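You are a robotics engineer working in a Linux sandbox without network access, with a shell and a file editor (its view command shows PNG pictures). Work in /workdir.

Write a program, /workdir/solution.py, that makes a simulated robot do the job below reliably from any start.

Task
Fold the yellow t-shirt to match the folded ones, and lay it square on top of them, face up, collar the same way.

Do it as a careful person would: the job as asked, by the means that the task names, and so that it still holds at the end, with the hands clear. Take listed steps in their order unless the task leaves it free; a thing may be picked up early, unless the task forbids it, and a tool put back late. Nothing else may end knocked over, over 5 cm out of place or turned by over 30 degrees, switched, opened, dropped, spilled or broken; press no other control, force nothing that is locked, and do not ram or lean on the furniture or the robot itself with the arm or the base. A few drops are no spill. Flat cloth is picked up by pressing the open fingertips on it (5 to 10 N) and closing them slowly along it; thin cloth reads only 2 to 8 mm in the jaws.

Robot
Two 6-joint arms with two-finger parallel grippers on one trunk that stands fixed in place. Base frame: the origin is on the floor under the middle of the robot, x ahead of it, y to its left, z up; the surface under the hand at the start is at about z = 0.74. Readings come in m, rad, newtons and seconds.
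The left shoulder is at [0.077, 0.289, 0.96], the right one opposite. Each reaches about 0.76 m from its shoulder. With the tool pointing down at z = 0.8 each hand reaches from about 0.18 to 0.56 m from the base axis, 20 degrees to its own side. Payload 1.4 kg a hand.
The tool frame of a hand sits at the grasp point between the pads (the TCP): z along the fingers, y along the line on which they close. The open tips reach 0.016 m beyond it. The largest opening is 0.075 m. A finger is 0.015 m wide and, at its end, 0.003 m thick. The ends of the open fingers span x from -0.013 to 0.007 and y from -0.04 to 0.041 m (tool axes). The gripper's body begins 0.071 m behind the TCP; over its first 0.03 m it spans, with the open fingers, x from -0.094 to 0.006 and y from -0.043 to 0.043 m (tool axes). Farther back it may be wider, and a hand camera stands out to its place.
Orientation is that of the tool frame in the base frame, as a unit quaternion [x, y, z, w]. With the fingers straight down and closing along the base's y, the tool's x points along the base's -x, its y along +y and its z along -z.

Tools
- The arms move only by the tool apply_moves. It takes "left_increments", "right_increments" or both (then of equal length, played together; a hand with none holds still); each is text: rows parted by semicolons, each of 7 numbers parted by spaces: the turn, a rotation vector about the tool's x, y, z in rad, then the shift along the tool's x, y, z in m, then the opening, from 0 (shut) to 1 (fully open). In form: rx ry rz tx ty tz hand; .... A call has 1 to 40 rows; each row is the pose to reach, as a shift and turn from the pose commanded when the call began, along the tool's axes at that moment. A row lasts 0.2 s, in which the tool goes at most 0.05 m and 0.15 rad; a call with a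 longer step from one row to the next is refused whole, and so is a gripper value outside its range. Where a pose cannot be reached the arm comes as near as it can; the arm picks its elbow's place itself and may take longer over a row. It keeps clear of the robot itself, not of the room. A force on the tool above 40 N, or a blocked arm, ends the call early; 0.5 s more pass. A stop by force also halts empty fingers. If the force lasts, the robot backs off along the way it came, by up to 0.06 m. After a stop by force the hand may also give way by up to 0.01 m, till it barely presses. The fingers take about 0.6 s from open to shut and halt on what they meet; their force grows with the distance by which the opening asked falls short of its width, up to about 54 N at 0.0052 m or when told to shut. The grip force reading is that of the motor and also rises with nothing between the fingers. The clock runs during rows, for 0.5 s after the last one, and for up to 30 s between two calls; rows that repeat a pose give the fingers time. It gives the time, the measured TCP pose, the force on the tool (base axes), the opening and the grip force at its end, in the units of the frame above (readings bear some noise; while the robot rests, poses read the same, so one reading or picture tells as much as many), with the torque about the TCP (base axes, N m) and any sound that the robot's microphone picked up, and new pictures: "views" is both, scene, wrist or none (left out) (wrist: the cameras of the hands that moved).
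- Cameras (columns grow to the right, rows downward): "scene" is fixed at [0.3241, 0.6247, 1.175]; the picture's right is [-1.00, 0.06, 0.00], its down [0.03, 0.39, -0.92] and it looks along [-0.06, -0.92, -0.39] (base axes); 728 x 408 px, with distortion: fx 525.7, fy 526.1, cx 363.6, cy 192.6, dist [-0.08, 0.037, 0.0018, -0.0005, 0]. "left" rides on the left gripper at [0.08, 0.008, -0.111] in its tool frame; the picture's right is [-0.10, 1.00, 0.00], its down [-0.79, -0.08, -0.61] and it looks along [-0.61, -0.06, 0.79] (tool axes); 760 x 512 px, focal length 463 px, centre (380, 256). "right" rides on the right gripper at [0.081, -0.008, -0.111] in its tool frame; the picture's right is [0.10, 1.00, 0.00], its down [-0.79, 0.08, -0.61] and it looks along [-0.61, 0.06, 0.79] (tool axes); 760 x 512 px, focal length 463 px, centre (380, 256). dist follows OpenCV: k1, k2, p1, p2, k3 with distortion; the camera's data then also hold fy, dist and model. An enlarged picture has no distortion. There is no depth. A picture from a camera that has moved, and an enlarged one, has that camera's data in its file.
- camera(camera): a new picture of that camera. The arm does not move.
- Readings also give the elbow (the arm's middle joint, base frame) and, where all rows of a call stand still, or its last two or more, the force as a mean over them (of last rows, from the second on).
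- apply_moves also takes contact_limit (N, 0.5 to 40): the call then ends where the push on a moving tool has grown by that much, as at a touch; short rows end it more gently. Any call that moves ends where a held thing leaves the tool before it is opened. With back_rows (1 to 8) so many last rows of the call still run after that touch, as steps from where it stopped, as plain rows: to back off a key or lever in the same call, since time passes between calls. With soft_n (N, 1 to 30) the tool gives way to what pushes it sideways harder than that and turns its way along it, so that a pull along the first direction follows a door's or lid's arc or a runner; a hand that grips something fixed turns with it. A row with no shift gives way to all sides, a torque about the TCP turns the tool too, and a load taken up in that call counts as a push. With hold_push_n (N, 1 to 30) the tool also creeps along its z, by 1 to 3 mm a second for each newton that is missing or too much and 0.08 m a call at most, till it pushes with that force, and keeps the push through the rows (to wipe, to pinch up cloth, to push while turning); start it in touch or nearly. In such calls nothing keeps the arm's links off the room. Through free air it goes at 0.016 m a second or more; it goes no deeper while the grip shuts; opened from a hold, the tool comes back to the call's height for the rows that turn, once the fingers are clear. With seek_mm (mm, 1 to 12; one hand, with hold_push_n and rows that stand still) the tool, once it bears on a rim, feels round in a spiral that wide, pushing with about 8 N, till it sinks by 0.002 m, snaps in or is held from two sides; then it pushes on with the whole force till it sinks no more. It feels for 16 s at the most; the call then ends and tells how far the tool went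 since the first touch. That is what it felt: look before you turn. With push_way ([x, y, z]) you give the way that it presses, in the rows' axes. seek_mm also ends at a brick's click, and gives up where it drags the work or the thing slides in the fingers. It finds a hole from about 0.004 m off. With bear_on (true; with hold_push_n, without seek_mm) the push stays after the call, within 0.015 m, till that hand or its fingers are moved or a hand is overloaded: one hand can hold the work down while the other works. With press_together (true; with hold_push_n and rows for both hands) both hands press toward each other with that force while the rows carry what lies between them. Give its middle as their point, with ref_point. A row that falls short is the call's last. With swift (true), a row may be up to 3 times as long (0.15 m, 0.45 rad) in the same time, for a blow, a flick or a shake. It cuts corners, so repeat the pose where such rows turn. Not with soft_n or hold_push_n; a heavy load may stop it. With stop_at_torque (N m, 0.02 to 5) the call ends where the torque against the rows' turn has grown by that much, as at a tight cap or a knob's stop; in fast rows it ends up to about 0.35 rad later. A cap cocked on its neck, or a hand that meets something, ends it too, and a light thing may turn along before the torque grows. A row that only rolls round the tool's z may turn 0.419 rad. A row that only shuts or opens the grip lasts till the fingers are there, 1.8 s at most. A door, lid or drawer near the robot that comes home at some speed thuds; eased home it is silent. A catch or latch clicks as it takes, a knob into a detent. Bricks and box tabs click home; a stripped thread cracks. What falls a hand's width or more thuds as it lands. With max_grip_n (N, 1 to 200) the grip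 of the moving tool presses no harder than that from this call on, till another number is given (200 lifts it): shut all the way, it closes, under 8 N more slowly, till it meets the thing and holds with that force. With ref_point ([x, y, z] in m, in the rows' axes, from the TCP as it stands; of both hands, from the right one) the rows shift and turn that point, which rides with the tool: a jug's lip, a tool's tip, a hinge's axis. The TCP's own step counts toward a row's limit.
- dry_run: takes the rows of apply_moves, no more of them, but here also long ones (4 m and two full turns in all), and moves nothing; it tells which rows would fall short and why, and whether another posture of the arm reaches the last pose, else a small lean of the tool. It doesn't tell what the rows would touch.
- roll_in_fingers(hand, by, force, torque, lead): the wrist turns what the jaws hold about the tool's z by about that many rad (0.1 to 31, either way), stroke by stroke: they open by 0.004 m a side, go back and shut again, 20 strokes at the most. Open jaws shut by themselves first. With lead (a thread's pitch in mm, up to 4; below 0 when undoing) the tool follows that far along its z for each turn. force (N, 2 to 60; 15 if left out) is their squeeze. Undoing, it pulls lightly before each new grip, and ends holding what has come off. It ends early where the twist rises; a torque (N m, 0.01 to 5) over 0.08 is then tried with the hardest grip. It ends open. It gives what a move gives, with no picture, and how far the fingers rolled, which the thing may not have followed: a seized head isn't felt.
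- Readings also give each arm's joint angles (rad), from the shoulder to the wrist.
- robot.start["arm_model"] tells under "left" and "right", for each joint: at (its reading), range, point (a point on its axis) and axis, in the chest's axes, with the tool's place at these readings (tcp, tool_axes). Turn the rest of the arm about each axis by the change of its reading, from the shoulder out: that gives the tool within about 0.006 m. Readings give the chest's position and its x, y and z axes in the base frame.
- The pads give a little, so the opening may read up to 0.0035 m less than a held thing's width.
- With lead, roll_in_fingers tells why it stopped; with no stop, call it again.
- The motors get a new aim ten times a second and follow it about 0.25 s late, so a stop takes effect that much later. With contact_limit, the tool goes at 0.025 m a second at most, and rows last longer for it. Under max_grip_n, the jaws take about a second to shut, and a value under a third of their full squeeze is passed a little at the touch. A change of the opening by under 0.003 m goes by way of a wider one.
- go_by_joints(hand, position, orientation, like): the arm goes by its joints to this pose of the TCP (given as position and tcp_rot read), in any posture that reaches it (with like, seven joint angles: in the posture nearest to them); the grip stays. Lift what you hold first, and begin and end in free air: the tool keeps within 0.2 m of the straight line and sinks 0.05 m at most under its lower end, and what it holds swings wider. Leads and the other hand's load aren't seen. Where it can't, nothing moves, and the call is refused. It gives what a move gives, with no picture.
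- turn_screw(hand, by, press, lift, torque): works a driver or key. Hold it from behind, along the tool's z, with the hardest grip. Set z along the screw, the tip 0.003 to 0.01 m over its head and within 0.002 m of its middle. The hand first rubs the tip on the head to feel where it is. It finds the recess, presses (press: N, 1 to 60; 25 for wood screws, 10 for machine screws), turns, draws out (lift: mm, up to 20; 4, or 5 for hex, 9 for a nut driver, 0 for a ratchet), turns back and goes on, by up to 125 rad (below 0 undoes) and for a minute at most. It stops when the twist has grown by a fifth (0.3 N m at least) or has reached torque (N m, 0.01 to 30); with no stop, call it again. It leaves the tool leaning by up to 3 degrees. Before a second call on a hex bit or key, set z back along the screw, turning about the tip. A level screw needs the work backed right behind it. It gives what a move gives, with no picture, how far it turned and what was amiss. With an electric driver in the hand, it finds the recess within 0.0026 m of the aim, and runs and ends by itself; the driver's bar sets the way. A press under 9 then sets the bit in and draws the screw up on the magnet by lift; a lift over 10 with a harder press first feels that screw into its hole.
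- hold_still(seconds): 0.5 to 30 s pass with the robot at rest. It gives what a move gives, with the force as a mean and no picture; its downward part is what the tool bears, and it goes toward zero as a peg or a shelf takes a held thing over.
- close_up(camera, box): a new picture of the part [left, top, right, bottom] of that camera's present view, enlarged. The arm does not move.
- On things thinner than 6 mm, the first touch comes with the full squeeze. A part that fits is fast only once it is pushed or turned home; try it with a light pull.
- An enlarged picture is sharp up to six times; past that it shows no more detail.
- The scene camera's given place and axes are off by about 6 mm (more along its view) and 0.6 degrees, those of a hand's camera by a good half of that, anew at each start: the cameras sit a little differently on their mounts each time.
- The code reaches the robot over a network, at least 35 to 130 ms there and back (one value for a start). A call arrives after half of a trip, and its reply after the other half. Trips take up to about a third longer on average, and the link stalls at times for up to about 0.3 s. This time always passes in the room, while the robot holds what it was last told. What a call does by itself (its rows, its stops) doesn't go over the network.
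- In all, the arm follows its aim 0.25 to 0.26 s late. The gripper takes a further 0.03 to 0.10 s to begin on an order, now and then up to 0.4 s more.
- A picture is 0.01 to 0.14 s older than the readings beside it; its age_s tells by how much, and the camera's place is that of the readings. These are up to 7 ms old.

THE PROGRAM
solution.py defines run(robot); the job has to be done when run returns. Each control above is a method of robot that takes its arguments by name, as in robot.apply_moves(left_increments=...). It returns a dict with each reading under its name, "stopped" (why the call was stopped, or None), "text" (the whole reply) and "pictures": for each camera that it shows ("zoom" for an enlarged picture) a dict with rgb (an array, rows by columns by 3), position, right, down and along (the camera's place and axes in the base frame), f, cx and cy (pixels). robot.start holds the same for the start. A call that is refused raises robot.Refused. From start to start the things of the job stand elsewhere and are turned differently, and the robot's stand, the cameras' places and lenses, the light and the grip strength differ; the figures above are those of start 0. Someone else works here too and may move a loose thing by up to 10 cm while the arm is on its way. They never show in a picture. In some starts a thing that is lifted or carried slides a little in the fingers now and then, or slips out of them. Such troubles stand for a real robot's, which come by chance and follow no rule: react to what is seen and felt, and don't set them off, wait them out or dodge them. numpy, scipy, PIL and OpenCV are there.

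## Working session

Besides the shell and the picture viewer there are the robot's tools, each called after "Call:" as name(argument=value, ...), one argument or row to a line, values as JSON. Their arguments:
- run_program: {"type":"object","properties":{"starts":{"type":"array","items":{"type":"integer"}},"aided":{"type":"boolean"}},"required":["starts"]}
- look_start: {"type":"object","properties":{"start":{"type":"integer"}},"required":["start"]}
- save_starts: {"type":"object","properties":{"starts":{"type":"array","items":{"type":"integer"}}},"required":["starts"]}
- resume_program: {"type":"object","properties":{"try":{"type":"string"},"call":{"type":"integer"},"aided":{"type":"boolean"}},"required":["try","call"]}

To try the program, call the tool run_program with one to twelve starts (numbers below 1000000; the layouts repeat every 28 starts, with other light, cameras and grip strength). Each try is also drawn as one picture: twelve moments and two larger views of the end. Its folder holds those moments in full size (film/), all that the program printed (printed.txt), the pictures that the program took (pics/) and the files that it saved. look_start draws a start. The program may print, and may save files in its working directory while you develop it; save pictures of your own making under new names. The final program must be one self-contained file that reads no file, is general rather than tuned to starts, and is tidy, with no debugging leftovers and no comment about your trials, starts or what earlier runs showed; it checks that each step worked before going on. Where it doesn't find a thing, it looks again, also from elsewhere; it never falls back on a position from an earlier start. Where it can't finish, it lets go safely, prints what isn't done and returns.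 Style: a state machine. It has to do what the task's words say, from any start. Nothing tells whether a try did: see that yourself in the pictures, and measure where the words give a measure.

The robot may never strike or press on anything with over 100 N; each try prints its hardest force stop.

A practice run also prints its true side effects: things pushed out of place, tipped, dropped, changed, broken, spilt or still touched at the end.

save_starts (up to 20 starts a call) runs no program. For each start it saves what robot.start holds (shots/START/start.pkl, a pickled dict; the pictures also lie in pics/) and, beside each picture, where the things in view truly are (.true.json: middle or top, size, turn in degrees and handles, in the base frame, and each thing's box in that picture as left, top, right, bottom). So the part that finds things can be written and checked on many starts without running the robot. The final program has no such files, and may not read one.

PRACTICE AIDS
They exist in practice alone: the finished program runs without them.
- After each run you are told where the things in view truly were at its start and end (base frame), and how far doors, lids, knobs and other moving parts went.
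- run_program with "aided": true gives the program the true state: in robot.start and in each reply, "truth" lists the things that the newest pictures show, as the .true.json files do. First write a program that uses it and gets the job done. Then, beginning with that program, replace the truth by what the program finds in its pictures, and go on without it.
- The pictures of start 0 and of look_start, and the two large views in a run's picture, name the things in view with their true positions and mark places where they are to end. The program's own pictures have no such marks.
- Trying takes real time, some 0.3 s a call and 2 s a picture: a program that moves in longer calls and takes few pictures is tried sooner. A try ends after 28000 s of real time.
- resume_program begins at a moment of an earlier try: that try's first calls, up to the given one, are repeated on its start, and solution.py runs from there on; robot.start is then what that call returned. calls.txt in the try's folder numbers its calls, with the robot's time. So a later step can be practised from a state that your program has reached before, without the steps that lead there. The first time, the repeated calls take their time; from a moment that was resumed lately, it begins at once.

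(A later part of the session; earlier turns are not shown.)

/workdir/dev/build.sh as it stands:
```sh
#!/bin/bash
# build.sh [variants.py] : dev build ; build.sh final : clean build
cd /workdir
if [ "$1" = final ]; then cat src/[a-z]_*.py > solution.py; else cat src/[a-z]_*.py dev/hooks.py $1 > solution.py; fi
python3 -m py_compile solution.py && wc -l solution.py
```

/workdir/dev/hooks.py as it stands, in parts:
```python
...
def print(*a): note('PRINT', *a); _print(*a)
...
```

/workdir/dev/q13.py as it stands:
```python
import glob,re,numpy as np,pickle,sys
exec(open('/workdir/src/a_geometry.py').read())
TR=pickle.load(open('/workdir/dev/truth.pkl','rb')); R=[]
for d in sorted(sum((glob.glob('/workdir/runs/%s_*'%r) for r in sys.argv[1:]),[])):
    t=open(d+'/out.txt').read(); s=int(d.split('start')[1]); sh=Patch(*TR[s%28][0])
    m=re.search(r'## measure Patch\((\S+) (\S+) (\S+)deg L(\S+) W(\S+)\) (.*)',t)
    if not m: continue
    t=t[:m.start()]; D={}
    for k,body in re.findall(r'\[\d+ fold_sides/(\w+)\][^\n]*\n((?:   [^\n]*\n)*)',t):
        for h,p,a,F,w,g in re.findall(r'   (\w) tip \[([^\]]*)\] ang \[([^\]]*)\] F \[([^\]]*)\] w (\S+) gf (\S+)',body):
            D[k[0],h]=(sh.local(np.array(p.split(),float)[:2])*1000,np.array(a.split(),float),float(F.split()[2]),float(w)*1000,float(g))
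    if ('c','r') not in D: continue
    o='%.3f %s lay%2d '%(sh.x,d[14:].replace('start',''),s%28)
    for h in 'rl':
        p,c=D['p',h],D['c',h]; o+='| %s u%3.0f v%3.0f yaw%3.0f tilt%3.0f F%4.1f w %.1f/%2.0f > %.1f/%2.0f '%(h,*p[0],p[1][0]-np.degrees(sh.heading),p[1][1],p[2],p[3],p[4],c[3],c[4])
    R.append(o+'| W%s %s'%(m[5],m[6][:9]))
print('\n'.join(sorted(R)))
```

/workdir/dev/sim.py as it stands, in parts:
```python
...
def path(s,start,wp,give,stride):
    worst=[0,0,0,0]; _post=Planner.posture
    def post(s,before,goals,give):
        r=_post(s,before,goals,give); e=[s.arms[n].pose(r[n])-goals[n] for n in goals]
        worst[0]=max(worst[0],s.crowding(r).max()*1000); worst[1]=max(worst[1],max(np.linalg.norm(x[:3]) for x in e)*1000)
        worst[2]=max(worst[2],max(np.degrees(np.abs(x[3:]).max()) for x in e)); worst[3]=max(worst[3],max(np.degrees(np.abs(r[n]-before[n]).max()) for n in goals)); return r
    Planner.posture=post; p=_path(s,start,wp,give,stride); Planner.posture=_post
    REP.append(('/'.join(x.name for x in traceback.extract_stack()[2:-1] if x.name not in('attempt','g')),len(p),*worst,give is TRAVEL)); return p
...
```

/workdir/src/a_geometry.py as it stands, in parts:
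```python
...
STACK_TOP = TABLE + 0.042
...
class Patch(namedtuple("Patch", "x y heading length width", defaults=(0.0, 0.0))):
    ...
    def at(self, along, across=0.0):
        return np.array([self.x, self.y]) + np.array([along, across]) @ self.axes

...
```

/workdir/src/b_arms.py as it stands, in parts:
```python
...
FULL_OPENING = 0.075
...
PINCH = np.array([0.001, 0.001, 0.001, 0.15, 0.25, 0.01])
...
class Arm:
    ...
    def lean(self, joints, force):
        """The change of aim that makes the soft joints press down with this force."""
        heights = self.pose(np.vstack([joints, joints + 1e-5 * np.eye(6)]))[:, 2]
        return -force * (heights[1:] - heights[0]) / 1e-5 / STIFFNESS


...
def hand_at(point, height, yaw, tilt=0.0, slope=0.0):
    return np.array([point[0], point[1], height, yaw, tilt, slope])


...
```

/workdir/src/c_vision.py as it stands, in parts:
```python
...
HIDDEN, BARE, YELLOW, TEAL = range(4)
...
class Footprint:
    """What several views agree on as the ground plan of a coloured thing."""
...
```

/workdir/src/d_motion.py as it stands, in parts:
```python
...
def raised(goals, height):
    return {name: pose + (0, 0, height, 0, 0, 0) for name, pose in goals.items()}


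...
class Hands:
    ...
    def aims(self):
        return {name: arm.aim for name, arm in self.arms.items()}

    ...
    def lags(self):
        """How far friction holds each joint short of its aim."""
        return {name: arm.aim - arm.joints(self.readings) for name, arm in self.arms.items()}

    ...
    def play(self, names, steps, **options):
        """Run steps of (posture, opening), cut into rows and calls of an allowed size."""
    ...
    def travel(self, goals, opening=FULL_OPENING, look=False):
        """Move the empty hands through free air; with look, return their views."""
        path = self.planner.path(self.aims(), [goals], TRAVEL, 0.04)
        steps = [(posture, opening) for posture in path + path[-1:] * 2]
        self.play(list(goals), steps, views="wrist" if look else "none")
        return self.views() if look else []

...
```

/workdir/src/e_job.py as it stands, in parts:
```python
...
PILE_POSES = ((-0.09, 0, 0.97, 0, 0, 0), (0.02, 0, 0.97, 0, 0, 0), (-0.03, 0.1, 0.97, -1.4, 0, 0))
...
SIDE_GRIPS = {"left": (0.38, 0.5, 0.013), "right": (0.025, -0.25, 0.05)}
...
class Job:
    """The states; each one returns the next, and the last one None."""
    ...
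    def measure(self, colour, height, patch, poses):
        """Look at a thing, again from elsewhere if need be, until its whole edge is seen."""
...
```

```bash
cd /workdir && cat > dev/v21.py <<'EOF'
_check = Job.check
def _pat(self):
    r = _check(self)
    if r is None:
        hands, c = self.hands, self.cloth.patch
        for along, across in ((-0.075, 0.02), (-0.075, -0.02), (-0.045, 0.0)):
            goal = {"left": hand_at(c.at(along, across), STACK_TOP + 0.015, c.heading - np.pi / 2 * 0, -0.1)}
            hands.travel(raised(goal, 0.06))
            down = hands.planner.path(hands.aims(), [goal], PINCH, 0.012)
            lag = hands.lags()["left"]; arm = hands.arms["left"]
            steps = [({"left": p["left"] + lag}, FULL_OPENING) for p in down]
            steps += [({"left": down[-1]["left"] + lag + arm.lean(down[-1]["left"], f)}, FULL_OPENING) for f in (4, 8, 8)]
            hands.play(["left"], steps)
            hands.travel(raised(goal, 0.06))
        self.measure(YELLOW, STACK_TOP + 0.012, self.stack.patch, PILE_POSES)
    return r
Job.check = _pat
_mid = Footprint.middle_at
def _mid2(s, along):
    m = _mid(s, along)
    return min(m, m - s.patch.width / 2 + 0.074)
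def variant(s):
    if s >= 2268:
        SIDE_GRIPS.update(left=(0.38, 0.5, -0.005), right=(0.025, -0.25, 0.032))
        Footprint.middle_at = _mid2
EOF
dev/build.sh dev/v21.py; sed -n 1,60p dev/sim.py | head -80; python3 -c "
for s in range(2240,2296): print(s, s%28, end=' | ')"
```

```text
956 solution.py
"""sim.py [fault] layouts : offline logic/feasibility test with a scripted cloth and a flat renderer"""
import sys,pickle,time,glob,os,traceback
exec(''.join(open(f).read() for f in sorted(glob.glob('/workdir/src/[a-z]_*.py'))))
np.set_printoptions(precision=3,suppress=True,linewidth=200)
TR=pickle.load(open('/workdir/dev/truth.pkl','rb'))
if os.environ.get('V'): exec(open(os.environ['V']).read())
FAULT=os.environ.get('F','')
INK=np.zeros((160,160),np.uint8); cv2.circle(INK,(75,85),24,1,2); cv2.circle(INK,(60,55),10,1,2); cv2.line(INK,(50,70),(110,110),1,2); cv2.ellipse(INK,(80,180),(55,50),0,0,360,1,2)
def inside(pts,poly):
    m=cv2.fillPoly(np.zeros((1000,1600),np.uint8),[((poly+(0,0.8))*1000)[:,::-1].astype(np.int32)],1)
    q=((pts+(0,0.8))*1000).astype(np.float32); return cv2.remap(m,q[...,1],q[...,0],cv2.INTER_NEAREST,borderValue=0)>0
class R:
    class Refused(Exception): pass
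    def __init__(s,n):
        L=pickle.load(open(f'/workdir/shots/{n}/start.pkl','rb')); s.mount={}
        for h in SIDES:
            v=View(Arm(h,L),L,L['pictures'][h]); s.mount[h]=(v.place,v.axes)
        sh=Patch(*TR[n][0]); s.stack=Patch(*TR[n][1][:3],0.205,0.174); s.cloth=(sh,SHIRT,sh.moved(0.305),TABLE+0.003); s.L=L; s.calls=0; s.held={}; s.once=set()
        L['pictures']={h:s.render(h,Arm(h,L).aim) for h in SIDES}; s.start=L
    def render(s,h,q):
        p,A=tool(SIDES[h],q); c=p+A@s.mount[h][0]; C=A@s.mount[h][1]
        u,v=np.meshgrid(np.arange(760)+.5-380,np.arange(512)+.5-256); d=np.stack([u/463,v/463,0*u+1],-1)@C.T
        hit=lambda z: c[:2]+d[...,:2]*((z-c[2])/np.minimum(d[...,2],-1e-3))[...,None]
        im=np.zeros((512,760,3),np.uint8); im[:]=(150,110,80)
        im[inside(hit(STACK_TOP-0.008),s.stack.outline()@s.stack.axes+s.stack.at(0))]=(60,160,160)
        if s.cloth:
            pa,poly,chest,z=s.cloth; pts=hit(z); m=inside(pts,poly@pa.axes+pa.at(0)); im[m]=(200,180,60)
            k=(chest.local(hit(z+(0.016 if z>STACK_TOP else 0)))*1000+80).astype(np.float32); im[m&(cv2.remap(INK,k[...,1],k[...,0],cv2.INTER_NEAREST,borderValue=0)>0)]=(150,135,45)
        im[420:]=(60,58,55)
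        return dict(rgb=im,position=c,right=C[:,0],down=C[:,1],along=C[:,2],f=463,cx=380,cy=256)
    def dry_run(s,**k): return {'text':''}
    def go_by_joints(s,**k): L=dict(s.L); L['pictures']={}; return L
    def first(s,f):
        if f in FAULT.split(',') and f not in s.once: s.once.add(f); return True
def call(s,names,rows,views='none',**o):
    r=s.robot; L=dict(s.readings); L['pictures']={}; r.calls+=1; stack=[x.name for x in traceback.extract_stack()]
    shift=lambda p,d: Patch(p.x+d[0],p.y+d[1],*p[2:])
    if 'take' in stack and 'travel' in stack:
        if r.first('move1') or ('lay_on_stack' in stack and r.first('move2')): d=(-0.01,-0.07); r.cloth=(shift(r.cloth[0],d),r.cloth[1],shift(r.cloth[2],d),r.cloth[3])
        if 'lay_on_stack' in stack and r.first('move3'): r.stack=shift(r.stack,(0.03,0.05))
    if 'inspect' in stack and r.first('move4'): r.stack=shift(r.stack,(0.07,0.07))
    if r.calls==3 and r.first('move0'): d=(0.02,0.07); r.cloth=(shift(r.cloth[0],d),r.cloth[1],shift(r.cloth[2],d),r.cloth[3])
    for n in names:
        s.arms[n].aim=q=rows[-1][0][n]; L[n+'_joint angles']=np.r_[q[:2],0,q[2:]]; L[n+'_gripper_width']=rows[-1][1] or 0.004; L[n+'_force']=[0,0,10]
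        if rows[-1][1]==0 and n=='right' and ((o.get('max_grip_n')==SQUEEZE and r.first('miss')) or 'never' in FAULT): L[n+'_gripper_width']=0
        if views!='none': L['pictures'][n]=r.render(n,q)
    if 'let_go' in stack:
        P={n:Patch(*s.arms[n].pose(rows[0][0][n])[[0,1,3]]) for n in names}
        if len(names)==2:
            d=P['left'].at(0)-P['right'].at(0); w=0.22 if r.first('wide') else 0.16; p=Patch(*P['right'].at(0),np.arctan2(d[1],d[0]),0.42,w).moved(0.19,0.008-w/2); r.cloth=(p,p.outline(),p.moved(0.09),TABLE+0.008)
        else:
            p=Patch(*P['left'].at(0),P['left'].heading+np.pi/2,0.205,0.165).moved(0.08 if r.cloth[0].length>0.3 else 0.054,0.05 if r.first('off') else 0); r.cloth=(p,p.outline(),p,STACK_TOP+0.012)
    s.readings=r.L=L
    if 'carry' in stack and 'lay_on_stack' in stack and r.first('slip'):
        L['left_gripper_width']=0; p=Patch(0.45,0.12,0.2,0.21,0.17); r.cloth=(p,p.outline(),p,TABLE+0.008); raise Mishap('slipped')
Hands.call=call
REP=[]; _path=Planner.path
def path(s,start,wp,give,stride):
    worst=[0,0,0,0]; _post=Planner.posture
    def post(s,before,goals,give):
2240 0 | 2241 1 | 2242 2 | 2243 3 | 2244 4 | 2245 5 | 2246 6 | 2247 7 | 2248 8 | 2249 9 | 2250 10 | 2251 11 | 2252 12 | 2253 13 | 2254 14 | 2255 15 | 2256 16 | 2257 17 | 2258 18 | 2259 19 | 2260 20 | 2261 21 | 2262 22 | 2263 23 | 2264 24 | 2265 25 | 2266 26 | 2267 27 | 2268 0 | 2269 1 | 2270 2 | 2271 3 | 2272 4 | 2273 5 | 2274 6 | 2275 7 | 2276 8 | 2277 9 | 2278 10 | 2279 11 | 2280 12 | 2281 13 | 2282 14 | 2283 15 | 2284 16 | 2285 17 | 2286 18 | 2287 19 | 2288 20 | 2289 21 | 2290 22 | 2291 23 | 2292 24 | 2293 25 | 2294 26 | 2295 27 | 
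```

Call:
run_program(
  starts=[2240,2241,2242,2243,2244,2273,2274,2275,2276,2277,2284,2288],
  aided=true,
)

```text
start 2240: the program ran to its end; ended at 145 s after 90 calls; force stops 0; side effects: none; picture: runs/021_start2240/film.png
truly, at the start (base frame, m): yellow t-shirt middle [0.452, -0.015, 0.742]; folded teal t-shirt middle [0.318, 0.391, 0.771], turned -85.0 degrees; folded orange t-shirt middle [0.331, 0.399, 0.75], turned -88.0 degrees
truly, at the end (base frame, m): yellow t-shirt middle [0.311, 0.384, 0.797]; folded teal t-shirt middle [0.319, 0.391, 0.771], turned -85.0 degrees; folded orange t-shirt middle [0.331, 0.399, 0.75], turned -88.0 degrees
Done: the shirt lies folded on the stack.

start 2241: the program ran to its end; ended at 144 s after 90 calls; force stops 0; side effects: none; picture: runs/021_start2241/film.png
truly, at the start (base frame, m): yellow t-shirt middle [0.421, 0.025, 0.742]; folded teal t-shirt middle [0.306, 0.423, 0.771], turned -92.0 degrees; folded orange t-shirt middle [0.316, 0.424, 0.75], turned -95.0 degrees
truly, at the end (base frame, m): yellow t-shirt middle [0.301, 0.415, 0.798]; folded teal t-shirt middle [0.306, 0.423, 0.771], turned -92.0 degrees; folded orange t-shirt middle [0.316, 0.424, 0.75], turned -95.0 degrees
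Done: the shirt lies folded on the stack.

start 2242: the program ran to its end; ended at 142 s after 88 calls; force stops 0; side effects: none; picture: runs/021_start2242/film.png
truly, at the start (base frame, m): yellow t-shirt middle [0.421, 0.02, 0.742]; folded teal t-shirt middle [0.369, 0.408, 0.771], turned -74.0 degrees; folded orange t-shirt middle [0.378, 0.419, 0.75], turned -76.0 degrees
truly, at the end (base frame, m): yellow t-shirt middle [0.354, 0.409, 0.797]; folded teal t-shirt middle [0.369, 0.408, 0.771], turned -74.0 degrees; folded orange t-shirt middle [0.378, 0.419, 0.75], turned -76.0 degrees
Done: the shirt lies folded on the stack.

start 2243: the program ran to its end; ended at 148 s after 90 calls; force stops 0; side effects: none; picture: runs/021_start2243/film.png
truly, at the start (base frame, m): yellow t-shirt middle [0.428, 0.002, 0.742]; folded teal t-shirt middle [0.454, 0.387, 0.771], turned -79.0 degrees; folded orange t-shirt middle [0.464, 0.399, 0.75], turned -81.0 degrees
truly, at the end (base frame, m): yellow t-shirt middle [0.447, 0.388, 0.799]; folded teal t-shirt middle [0.454, 0.387, 0.771], turned -79.0 degrees; folded orange t-shirt middle [0.464, 0.399, 0.75], turned -81.0 degrees
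Done: the shirt lies folded on the stack.

start 2244: the program ran to its end; ended at 149 s after 90 calls; force stops 0; side effects: none; picture: runs/021_start2244/film.png
truly, at the start (base frame, m): yellow t-shirt middle [0.46, -0.121, 0.742]; folded teal t-shirt middle [0.454, 0.327, 0.771], turned -87.0 degrees; folded orange t-shirt middle [0.464, 0.332, 0.75], turned -90.0 degrees
truly, at the end (base frame, m): yellow t-shirt middle [0.448, 0.329, 0.798]; folded teal t-shirt middle [0.454, 0.327, 0.771], turned -87.0 degrees; folded orange t-shirt middle [0.464, 0.332, 0.75], turned -90.0 degrees
Done: the shirt lies folded on the stack.

start 2273: the program ran to its end; ended at 145 s after 90 calls; force stops 0; side effects: none; picture: runs/021_start2273/film.png
truly, at the start (base frame, m): yellow t-shirt middle [0.438, -0.028, 0.742]; folded teal t-shirt middle [0.335, 0.346, 0.771], turned -86.0 degrees; folded orange t-shirt middle [0.347, 0.352, 0.75], turned -89.0 degrees
truly, at the end (base frame, m): yellow t-shirt middle [0.33, 0.35, 0.798]; folded teal t-shirt middle [0.335, 0.346, 0.771], turned -86.0 degrees; folded orange t-shirt middle [0.347, 0.352, 0.75], turned -89.0 degrees
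Done: the shirt lies folded on the stack.

start 2274: the program ran to its end; ended at 156 s after 89 calls; force stops 0; side effects: none; picture: runs/021_start2274/film.png
truly, at the start (base frame, m): yellow t-shirt middle [0.431, 0.004, 0.742]; folded teal t-shirt middle [0.404, 0.421, 0.771], turned -95.0 degrees; folded orange t-shirt middle [0.414, 0.42, 0.75], turned -97.0 degrees
truly, at the end (base frame, m): yellow t-shirt middle [0.401, 0.422, 0.798]; folded teal t-shirt middle [0.404, 0.421, 0.771], turned -95.0 degrees; folded orange t-shirt middle [0.414, 0.42, 0.75], turned -97.0 degrees; door lever middle [0.722, 0.762, 1.021], turned to -0.0 degrees (shut 0.0, open 40.0)
truly, parts that move: door lever turns from 0 (shut) to 40 (open) degrees: -0 at the start, -0 to -0 on the way, -0 at the end
Done: the shirt lies folded on the stack.

start 2275: the program ran to its end; ended at 216 s after 128 calls; force stops 0; side effects: none; picture: runs/021_start2275/film.png
truly, at the start (base frame, m): yellow t-shirt middle [0.444, 0.011, 0.742]; folded teal t-shirt middle [0.344, 0.402, 0.771], turned -107.0 degrees; folded orange t-shirt middle [0.353, 0.404, 0.75], turned -110.0 degrees
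truly, at the end (base frame, m): yellow t-shirt middle [0.357, 0.412, 0.793]; folded teal t-shirt middle [0.344, 0.402, 0.771], turned -107.0 degrees; folded orange t-shirt middle [0.353, 0.404, 0.75], turned -110.0 degrees
Not done: the shirt on the stack does not show its front smooth and upright.

start 2276: the program ran to its end; ended at 145 s after 89 calls; force stops 0; side effects: none; picture: runs/021_start2276/film.png
truly, at the start (base frame, m): yellow t-shirt middle [0.429, 0.02, 0.742]; folded teal t-shirt middle [0.385, 0.427, 0.771], turned -83.0 degrees; folded orange t-shirt middle [0.397, 0.437, 0.75], turned -86.0 degrees
truly, at the end (base frame, m): yellow t-shirt middle [0.385, 0.427, 0.797]; folded teal t-shirt middle [0.385, 0.427, 0.771], turned -83.0 degrees; folded orange t-shirt middle [0.397, 0.437, 0.75], turned -86.0 degrees
truly, parts that move: door lever turns from 0 (shut) to 40 (open) degrees: -0 at the start, -0 to -0 on the way, -0 at the end
Done: the shirt lies folded on the stack.

start 2277: the program ran to its end; ended at 144 s after 90 calls; force stops 0; side effects: none; picture: runs/021_start2277/film.png
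truly, at the start (base frame, m): yellow t-shirt middle [0.434, 0.008, 0.742]; folded teal t-shirt middle [0.337, 0.401, 0.771], turned -71.0 degrees; folded orange t-shirt middle [0.345, 0.411, 0.75], turned -73.0 degrees
truly, at the end (base frame, m): yellow t-shirt middle [0.337, 0.413, 0.797]; folded teal t-shirt middle [0.337, 0.401, 0.771], turned -71.0 degrees; folded orange t-shirt middle [0.345, 0.411, 0.75], turned -73.0 degrees
Done: the shirt lies folded on the stack.

start 2284: the program ran to its end; ended at 144 s after 88 calls; force stops 0; side effects: none; picture: runs/021_start2284/film.png
truly, at the start (base frame, m): yellow t-shirt middle [0.446, 0.034, 0.742]; folded teal t-shirt middle [0.284, 0.432, 0.771], turned -88.0 degrees; folded orange t-shirt middle [0.294, 0.437, 0.75], turned -90.0 degrees
truly, at the end (base frame, m): yellow t-shirt middle [0.277, 0.419, 0.799]; folded teal t-shirt middle [0.284, 0.432, 0.771], turned -88.0 degrees; folded orange t-shirt middle [0.294, 0.437, 0.75], turned -90.0 degrees
Done: the shirt lies folded on the stack.

start 2288: the program ran to its end; ended at 214 s after 126 calls; force stops 0; side effects: none; picture: runs/021_start2288/film.png
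truly, at the start (base frame, m): yellow t-shirt middle [0.44, -0.018, 0.742]; folded teal t-shirt middle [0.425, 0.397, 0.771], turned -69.0 degrees; folded orange t-shirt middle [0.433, 0.405, 0.75], turned -72.0 degrees
truly, at the end (base frame, m): yellow t-shirt middle [0.413, 0.421, 0.797]; folded teal t-shirt middle [0.425, 0.397, 0.771], turned -69.0 degrees; folded orange t-shirt middle [0.433, 0.405, 0.75], turned -72.0 degrees
truly, parts that move: door lever turns from 0 (shut) to 40 (open) degrees: -0 at the start, -0 to -0 on the way, -0 at the end
Not done: the folded shirt does not lie square on the stack.
```

```bash
cd /workdir && python3 dev/tv.py 021; python3 dev/q13.py 021; python3 dev/q15.py 021; for d in runs/021_*; do echo $d; grep '^## \(final\|like\|PRINT\)' $d/out.txt | cut -c1-130; done
```

```text
0.190 021_2241 lay 1 | r u 44 v 80 yaw  1 tilt-13 F 9.8 w 3.1/41 > 3.0/40 | l u374 v 83 yaw  2 tilt 25 F 8.8 w 3.0/57 > 3.0/57 | W0.158 over 0.0 
0.191 021_2242 lay 2 | r u 42 v 72 yaw  1 tilt-18 F10.2 w 3.3/48 > 3.2/46 | l u382 v 68 yaw  4 tilt 29 F11.4 w 3.2/50 > 3.3/51 | W0.160 over 0.0 
0.198 021_2243 lay 3 | r u 30 v 69 yaw  3 tilt-18 F10.6 w 2.9/60 > 2.4/59 | l u375 v 75 yaw  3 tilt 27 F 9.8 w 2.5/56 > 2.5/56 | W0.159 over 0.0 
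0.198 021_2276 lay 8 | r u 32 v 80 yaw  1 tilt-16 F11.2 w 3.5/41 > 3.3/41 | l u382 v 82 yaw  2 tilt 27 F10.5 w 2.6/56 > 2.4/56 | W0.164 over 0.3 
0.202 021_2274 lay 6 | r u 31 v 74 yaw  1 tilt-18 F13.0 w 3.1/50 > 2.7/50 | l u387 v 77 yaw  3 tilt 30 F10.1 w 3.3/32 > 3.2/31 | W0.166 over 0.0 
0.203 021_2277 lay 9 | r u 37 v 65 yaw-11 tilt-12 F11.0 w 3.1/59 > 2.9/59 | l u403 v 52 yaw -7 tilt 34 F10.8 w 3.1/59 > 2.7/58 | W0.181 over 0.8 
0.209 021_2273 lay 5 | r u 26 v 74 yaw  1 tilt-15 F 9.5 w 3.2/50 > 3.1/50 | l u364 v 76 yaw  1 tilt 28 F 9.0 w 3.7/16 > 3.5/15 | W0.166 over 0.2 
0.210 021_2288 lay20 | r u 28 v 71 yaw -2 tilt-16 F10.9 w 3.7/19 > 3.4/18 | l u383 v 64 yaw -2 tilt 28 F10.6 w 3.1/50 > 2.6/50 | W0.173 over 0.0 
0.214 021_2275 lay 7 | r u 27 v 72 yaw  0 tilt-14 F 9.6 w 3.0/55 > 2.8/54 | l u378 v 78 yaw  1 tilt 28 F 7.2 w 2.8/43 > 3.1/42 | W0.168 over 0.2 
0.215 021_2284 lay16 | r u 33 v 73 yaw -2 tilt-13 F 9.7 w 3.2/53 > 3.1/52 | l u389 v 69 yaw -2 tilt 32 F12.8 w 2.8/39 > 2.7/37 | W0.148 over 1.4 
0.221 021_2240 lay 0 | r u 29 v 70 yaw -1 tilt-12 F11.2 w 3.2/54 > 2.7/54 | l u385 v 69 yaw -1 tilt 31 F11.3 w 3.0/54 > 2.9/54 | W0.155 over 0.0 
0.229 021_2244 lay 4 | r u 23 v 72 yaw -0 tilt-13 F10.8 w 2.7/60 > 2.8/60 | l u374 v 72 yaw -2 tilt 40 F 9.9 w 2.3/59 > 2.3/60 | W0.160 over 0.0 
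    021_2288  lay20 W0.173 | u -7 v-10 from right  77 F 8.5 w 5.4/32 > 4.3/50 | stack 0.431 0.385  20.4 | final 0.017 0.016 -12.6 L0.205 W0.203 over 0.9 0.21
    021_2277  lay 9 W0.181 | u -6 v-15 from right  76 F10.9 w 4.5/59 > 4.4/59 | stack 0.353 0.391  18.3 | final 0.018 0.010  3.7 L0.203 W0.179 over 0.0 0.55
    021_2274  lay 6 W0.166 | u -6 v -9 from right  74 F 8.7 w 7.8/10 > 7.4/ 8 | stack 0.397 0.425  -3.7 | final 0.010 -0.002 -1.5 L0.204 W0.167 over 0.0 0.70
    021_2244  lay 4 W0.160 | u -3 v  0 from right  80 F 8.8 w 5.3/51 > 5.4/51 | stack 0.442 0.330   3.3 | final 0.009 0.004  0.4 L0.204 W0.166 over 1.0 0.74
    021_2242  lay 2 W0.160 | u -2 v  1 from right  81 F10.6 w 5.9/39 > 5.6/38 | stack 0.366 0.401  15.9 | final 0.001 0.005  0.5 L0.211 W0.168 over 0.0 0.75
    021_2276  lay 8 W0.164 | u -6 v -7 from right  75 F 7.3 w 6.1/48 > 5.6/48 | stack 0.372 0.437   8.8 | final 0.013 -0.003 -3.9 L0.207 W0.167 over 0.0 0.54
    021_2275  lay 7 W0.168 | u -6 v-13 from right  71 F11.5 w 5.8/41 > 5.7/40 | stack 0.332 0.410 -16.1 | final 0.025 0.002 -16.0 L0.201 W0.203 over 5.0 0.23
    021_2240  lay 0 W0.155 | u -3 v  1 from right  79 F11.5 w 6.3/42 > 5.8/52 | stack 0.316 0.390   5.6 | final 0.007 -0.008 -0.5 L0.207 W0.162 over 0.0 0.71
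    021_2243  lay 3 W0.159 | u -7 v  4 from right  83 F11.0 w 6.2/45 > 5.9/43 | stack 0.443 0.389  12.6 | final 0.006 0.003 -2.9 L0.203 W0.166 over 0.0 0.72
    021_2241  lay 1 W0.158 | u -3 v  4 from right  83 F 8.5 w 6.0/46 > 5.9/47 | stack 0.287 0.433  -0.0 | final 0.011 -0.010  0.1 L0.202 W0.162 over 0.7 0.75
    021_2273  lay 5 W0.166 | u -8 v -5 from right  78 F 8.8 w 8.7/ 7 > 6.1/46 | stack 0.310 0.349   5.1 | final 0.012 0.002 -0.2 L0.209 W0.174 over 4.2 0.64
    021_2284  lay16 W0.148 | u -2 v  0 from right  74 F10.1 w 6.7/48 > 6.3/47 | stack 0.287 0.432   2.3 | final 0.009 -0.015 -6.0 L0.218 W0.158 over 2.2 0.70
runs/021_start2240
## final Patch(0.007 -0.008 -0.5deg L0.207 W0.162) over 0.0 calls [32, 33, 34]
## likeness 0.7165
## final Patch(0.004 -0.008 -0.6deg L0.214 W0.162) over 0.0 calls [44, 45, 46]
## PRINT Done: the shirt lies folded on the stack.
runs/021_start2241
## final Patch(0.011 -0.010 0.1deg L0.202 W0.162) over 0.7 calls [32, 33, 34]
## likeness 0.7578
## final Patch(0.007 -0.009 0.3deg L0.209 W0.164) over 0.6 calls [44, 45, 46]
## PRINT Done: the shirt lies folded on the stack.
runs/021_start2242
## final Patch(0.001 0.005 0.5deg L0.211 W0.168) over 0.0 calls [31, 32, 33]
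## likeness 0.7527
## final Patch(-0.002 0.004 0.5deg L0.216 W0.170) over 0.0 calls [43, 44, 45]
## PRINT Done: the shirt lies folded on the stack.
runs/021_start2243
## final Patch(0.006 0.003 -2.9deg L0.203 W0.166) over 0.0 calls [32, 33, 34]
## likeness 0.7210
## final Patch(0.003 0.002 -3.1deg L0.208 W0.167) over 0.0 calls [44, 45, 46]
## PRINT Done: the shirt lies folded on the stack.
runs/021_start2244
## final Patch(0.009 0.004 0.4deg L0.204 W0.166) over 1.0 calls [32, 33, 34]
## likeness 0.7438
## final Patch(0.006 0.004 0.3deg L0.211 W0.166) over 0.8 calls [44, 45, 46]
## PRINT Done: the shirt lies folded on the stack.
runs/021_start2273
## final Patch(0.012 0.002 -0.2deg L0.209 W0.174) over 4.2 calls [32, 33, 34]
## likeness 0.6405
## final Patch(0.009 0.001 -0.1deg L0.211 W0.176) over 3.8 calls [44, 45, 46]
## PRINT Done: the shirt lies folded on the stack.
runs/021_start2274
## final Patch(0.010 -0.002 -1.5deg L0.204 W0.167) over 0.0 calls [32, 33, 34]
## likeness 0.7030
## final Patch(0.008 -0.002 -2.0deg L0.210 W0.167) over 0.0 calls [44, 45, 46]
## PRINT Done: the shirt lies folded on the stack.
runs/021_start2275
## final Patch(0.025 0.002 -16.0deg L0.201 W0.203) over 5.0 calls [32, 33, 34]
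## final Patch(0.059 -0.013 20.6deg L0.224 W0.172) over 7.8 calls [42, 43, 44]
## final Patch(0.028 0.003 1.9deg L0.207 W0.179) over 3.4 calls [52, 53, 54]
## likeness 0.2359
## final Patch(0.021 0.005 -3.5deg L0.202 W0.193) over 11.5 calls [62, 63, 64]
## likeness 0.2299
## PRINT Not done: the shirt on the stack does not show its front smooth and upright.
runs/021_start2276
## final Patch(0.013 -0.003 -3.9deg L0.207 W0.167) over 0.0 calls [32, 33, 34]
## likeness 0.5470
## final Patch(0.010 -0.003 -4.2deg L0.213 W0.168) over 0.0 calls [44, 45, 46]
## PRINT Done: the shirt lies folded on the stack.
runs/021_start2277
## final Patch(0.018 0.010 3.7deg L0.203 W0.179) over 0.0 calls [32, 33, 34]
## likeness 0.5500
## final Patch(0.014 0.012 2.7deg L0.211 W0.181) over 0.0 calls [44, 45, 46]
## PRINT Done: the shirt lies folded on the stack.
runs/021_start2284
## final Patch(0.009 -0.015 -6.0deg L0.218 W0.158) over 2.2 calls [31, 32, 33]
## likeness 0.7036
## final Patch(0.007 -0.016 -5.5deg L0.221 W0.161) over 3.5 calls [43, 44, 45]
## PRINT Done: the shirt lies folded on the stack.
runs/021_start2288
## final Patch(0.017 0.016 -12.6deg L0.205 W0.203) over 0.9 calls [31, 32, 33]
## final Patch(0.019 0.024 -13.9deg L0.198 W0.196) over 1.6 calls [41, 42, 43]
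## final Patch(0.016 0.025 -9.1deg L0.192 W0.182) over 1.6 calls [51, 52, 53]
## likeness 0.2166
## final Patch(0.015 0.029 -9.0deg L0.206 W0.188) over 1.8 calls [61, 62, 63]
## PRINT Not done: the folded shirt does not lie square on the stack.
```

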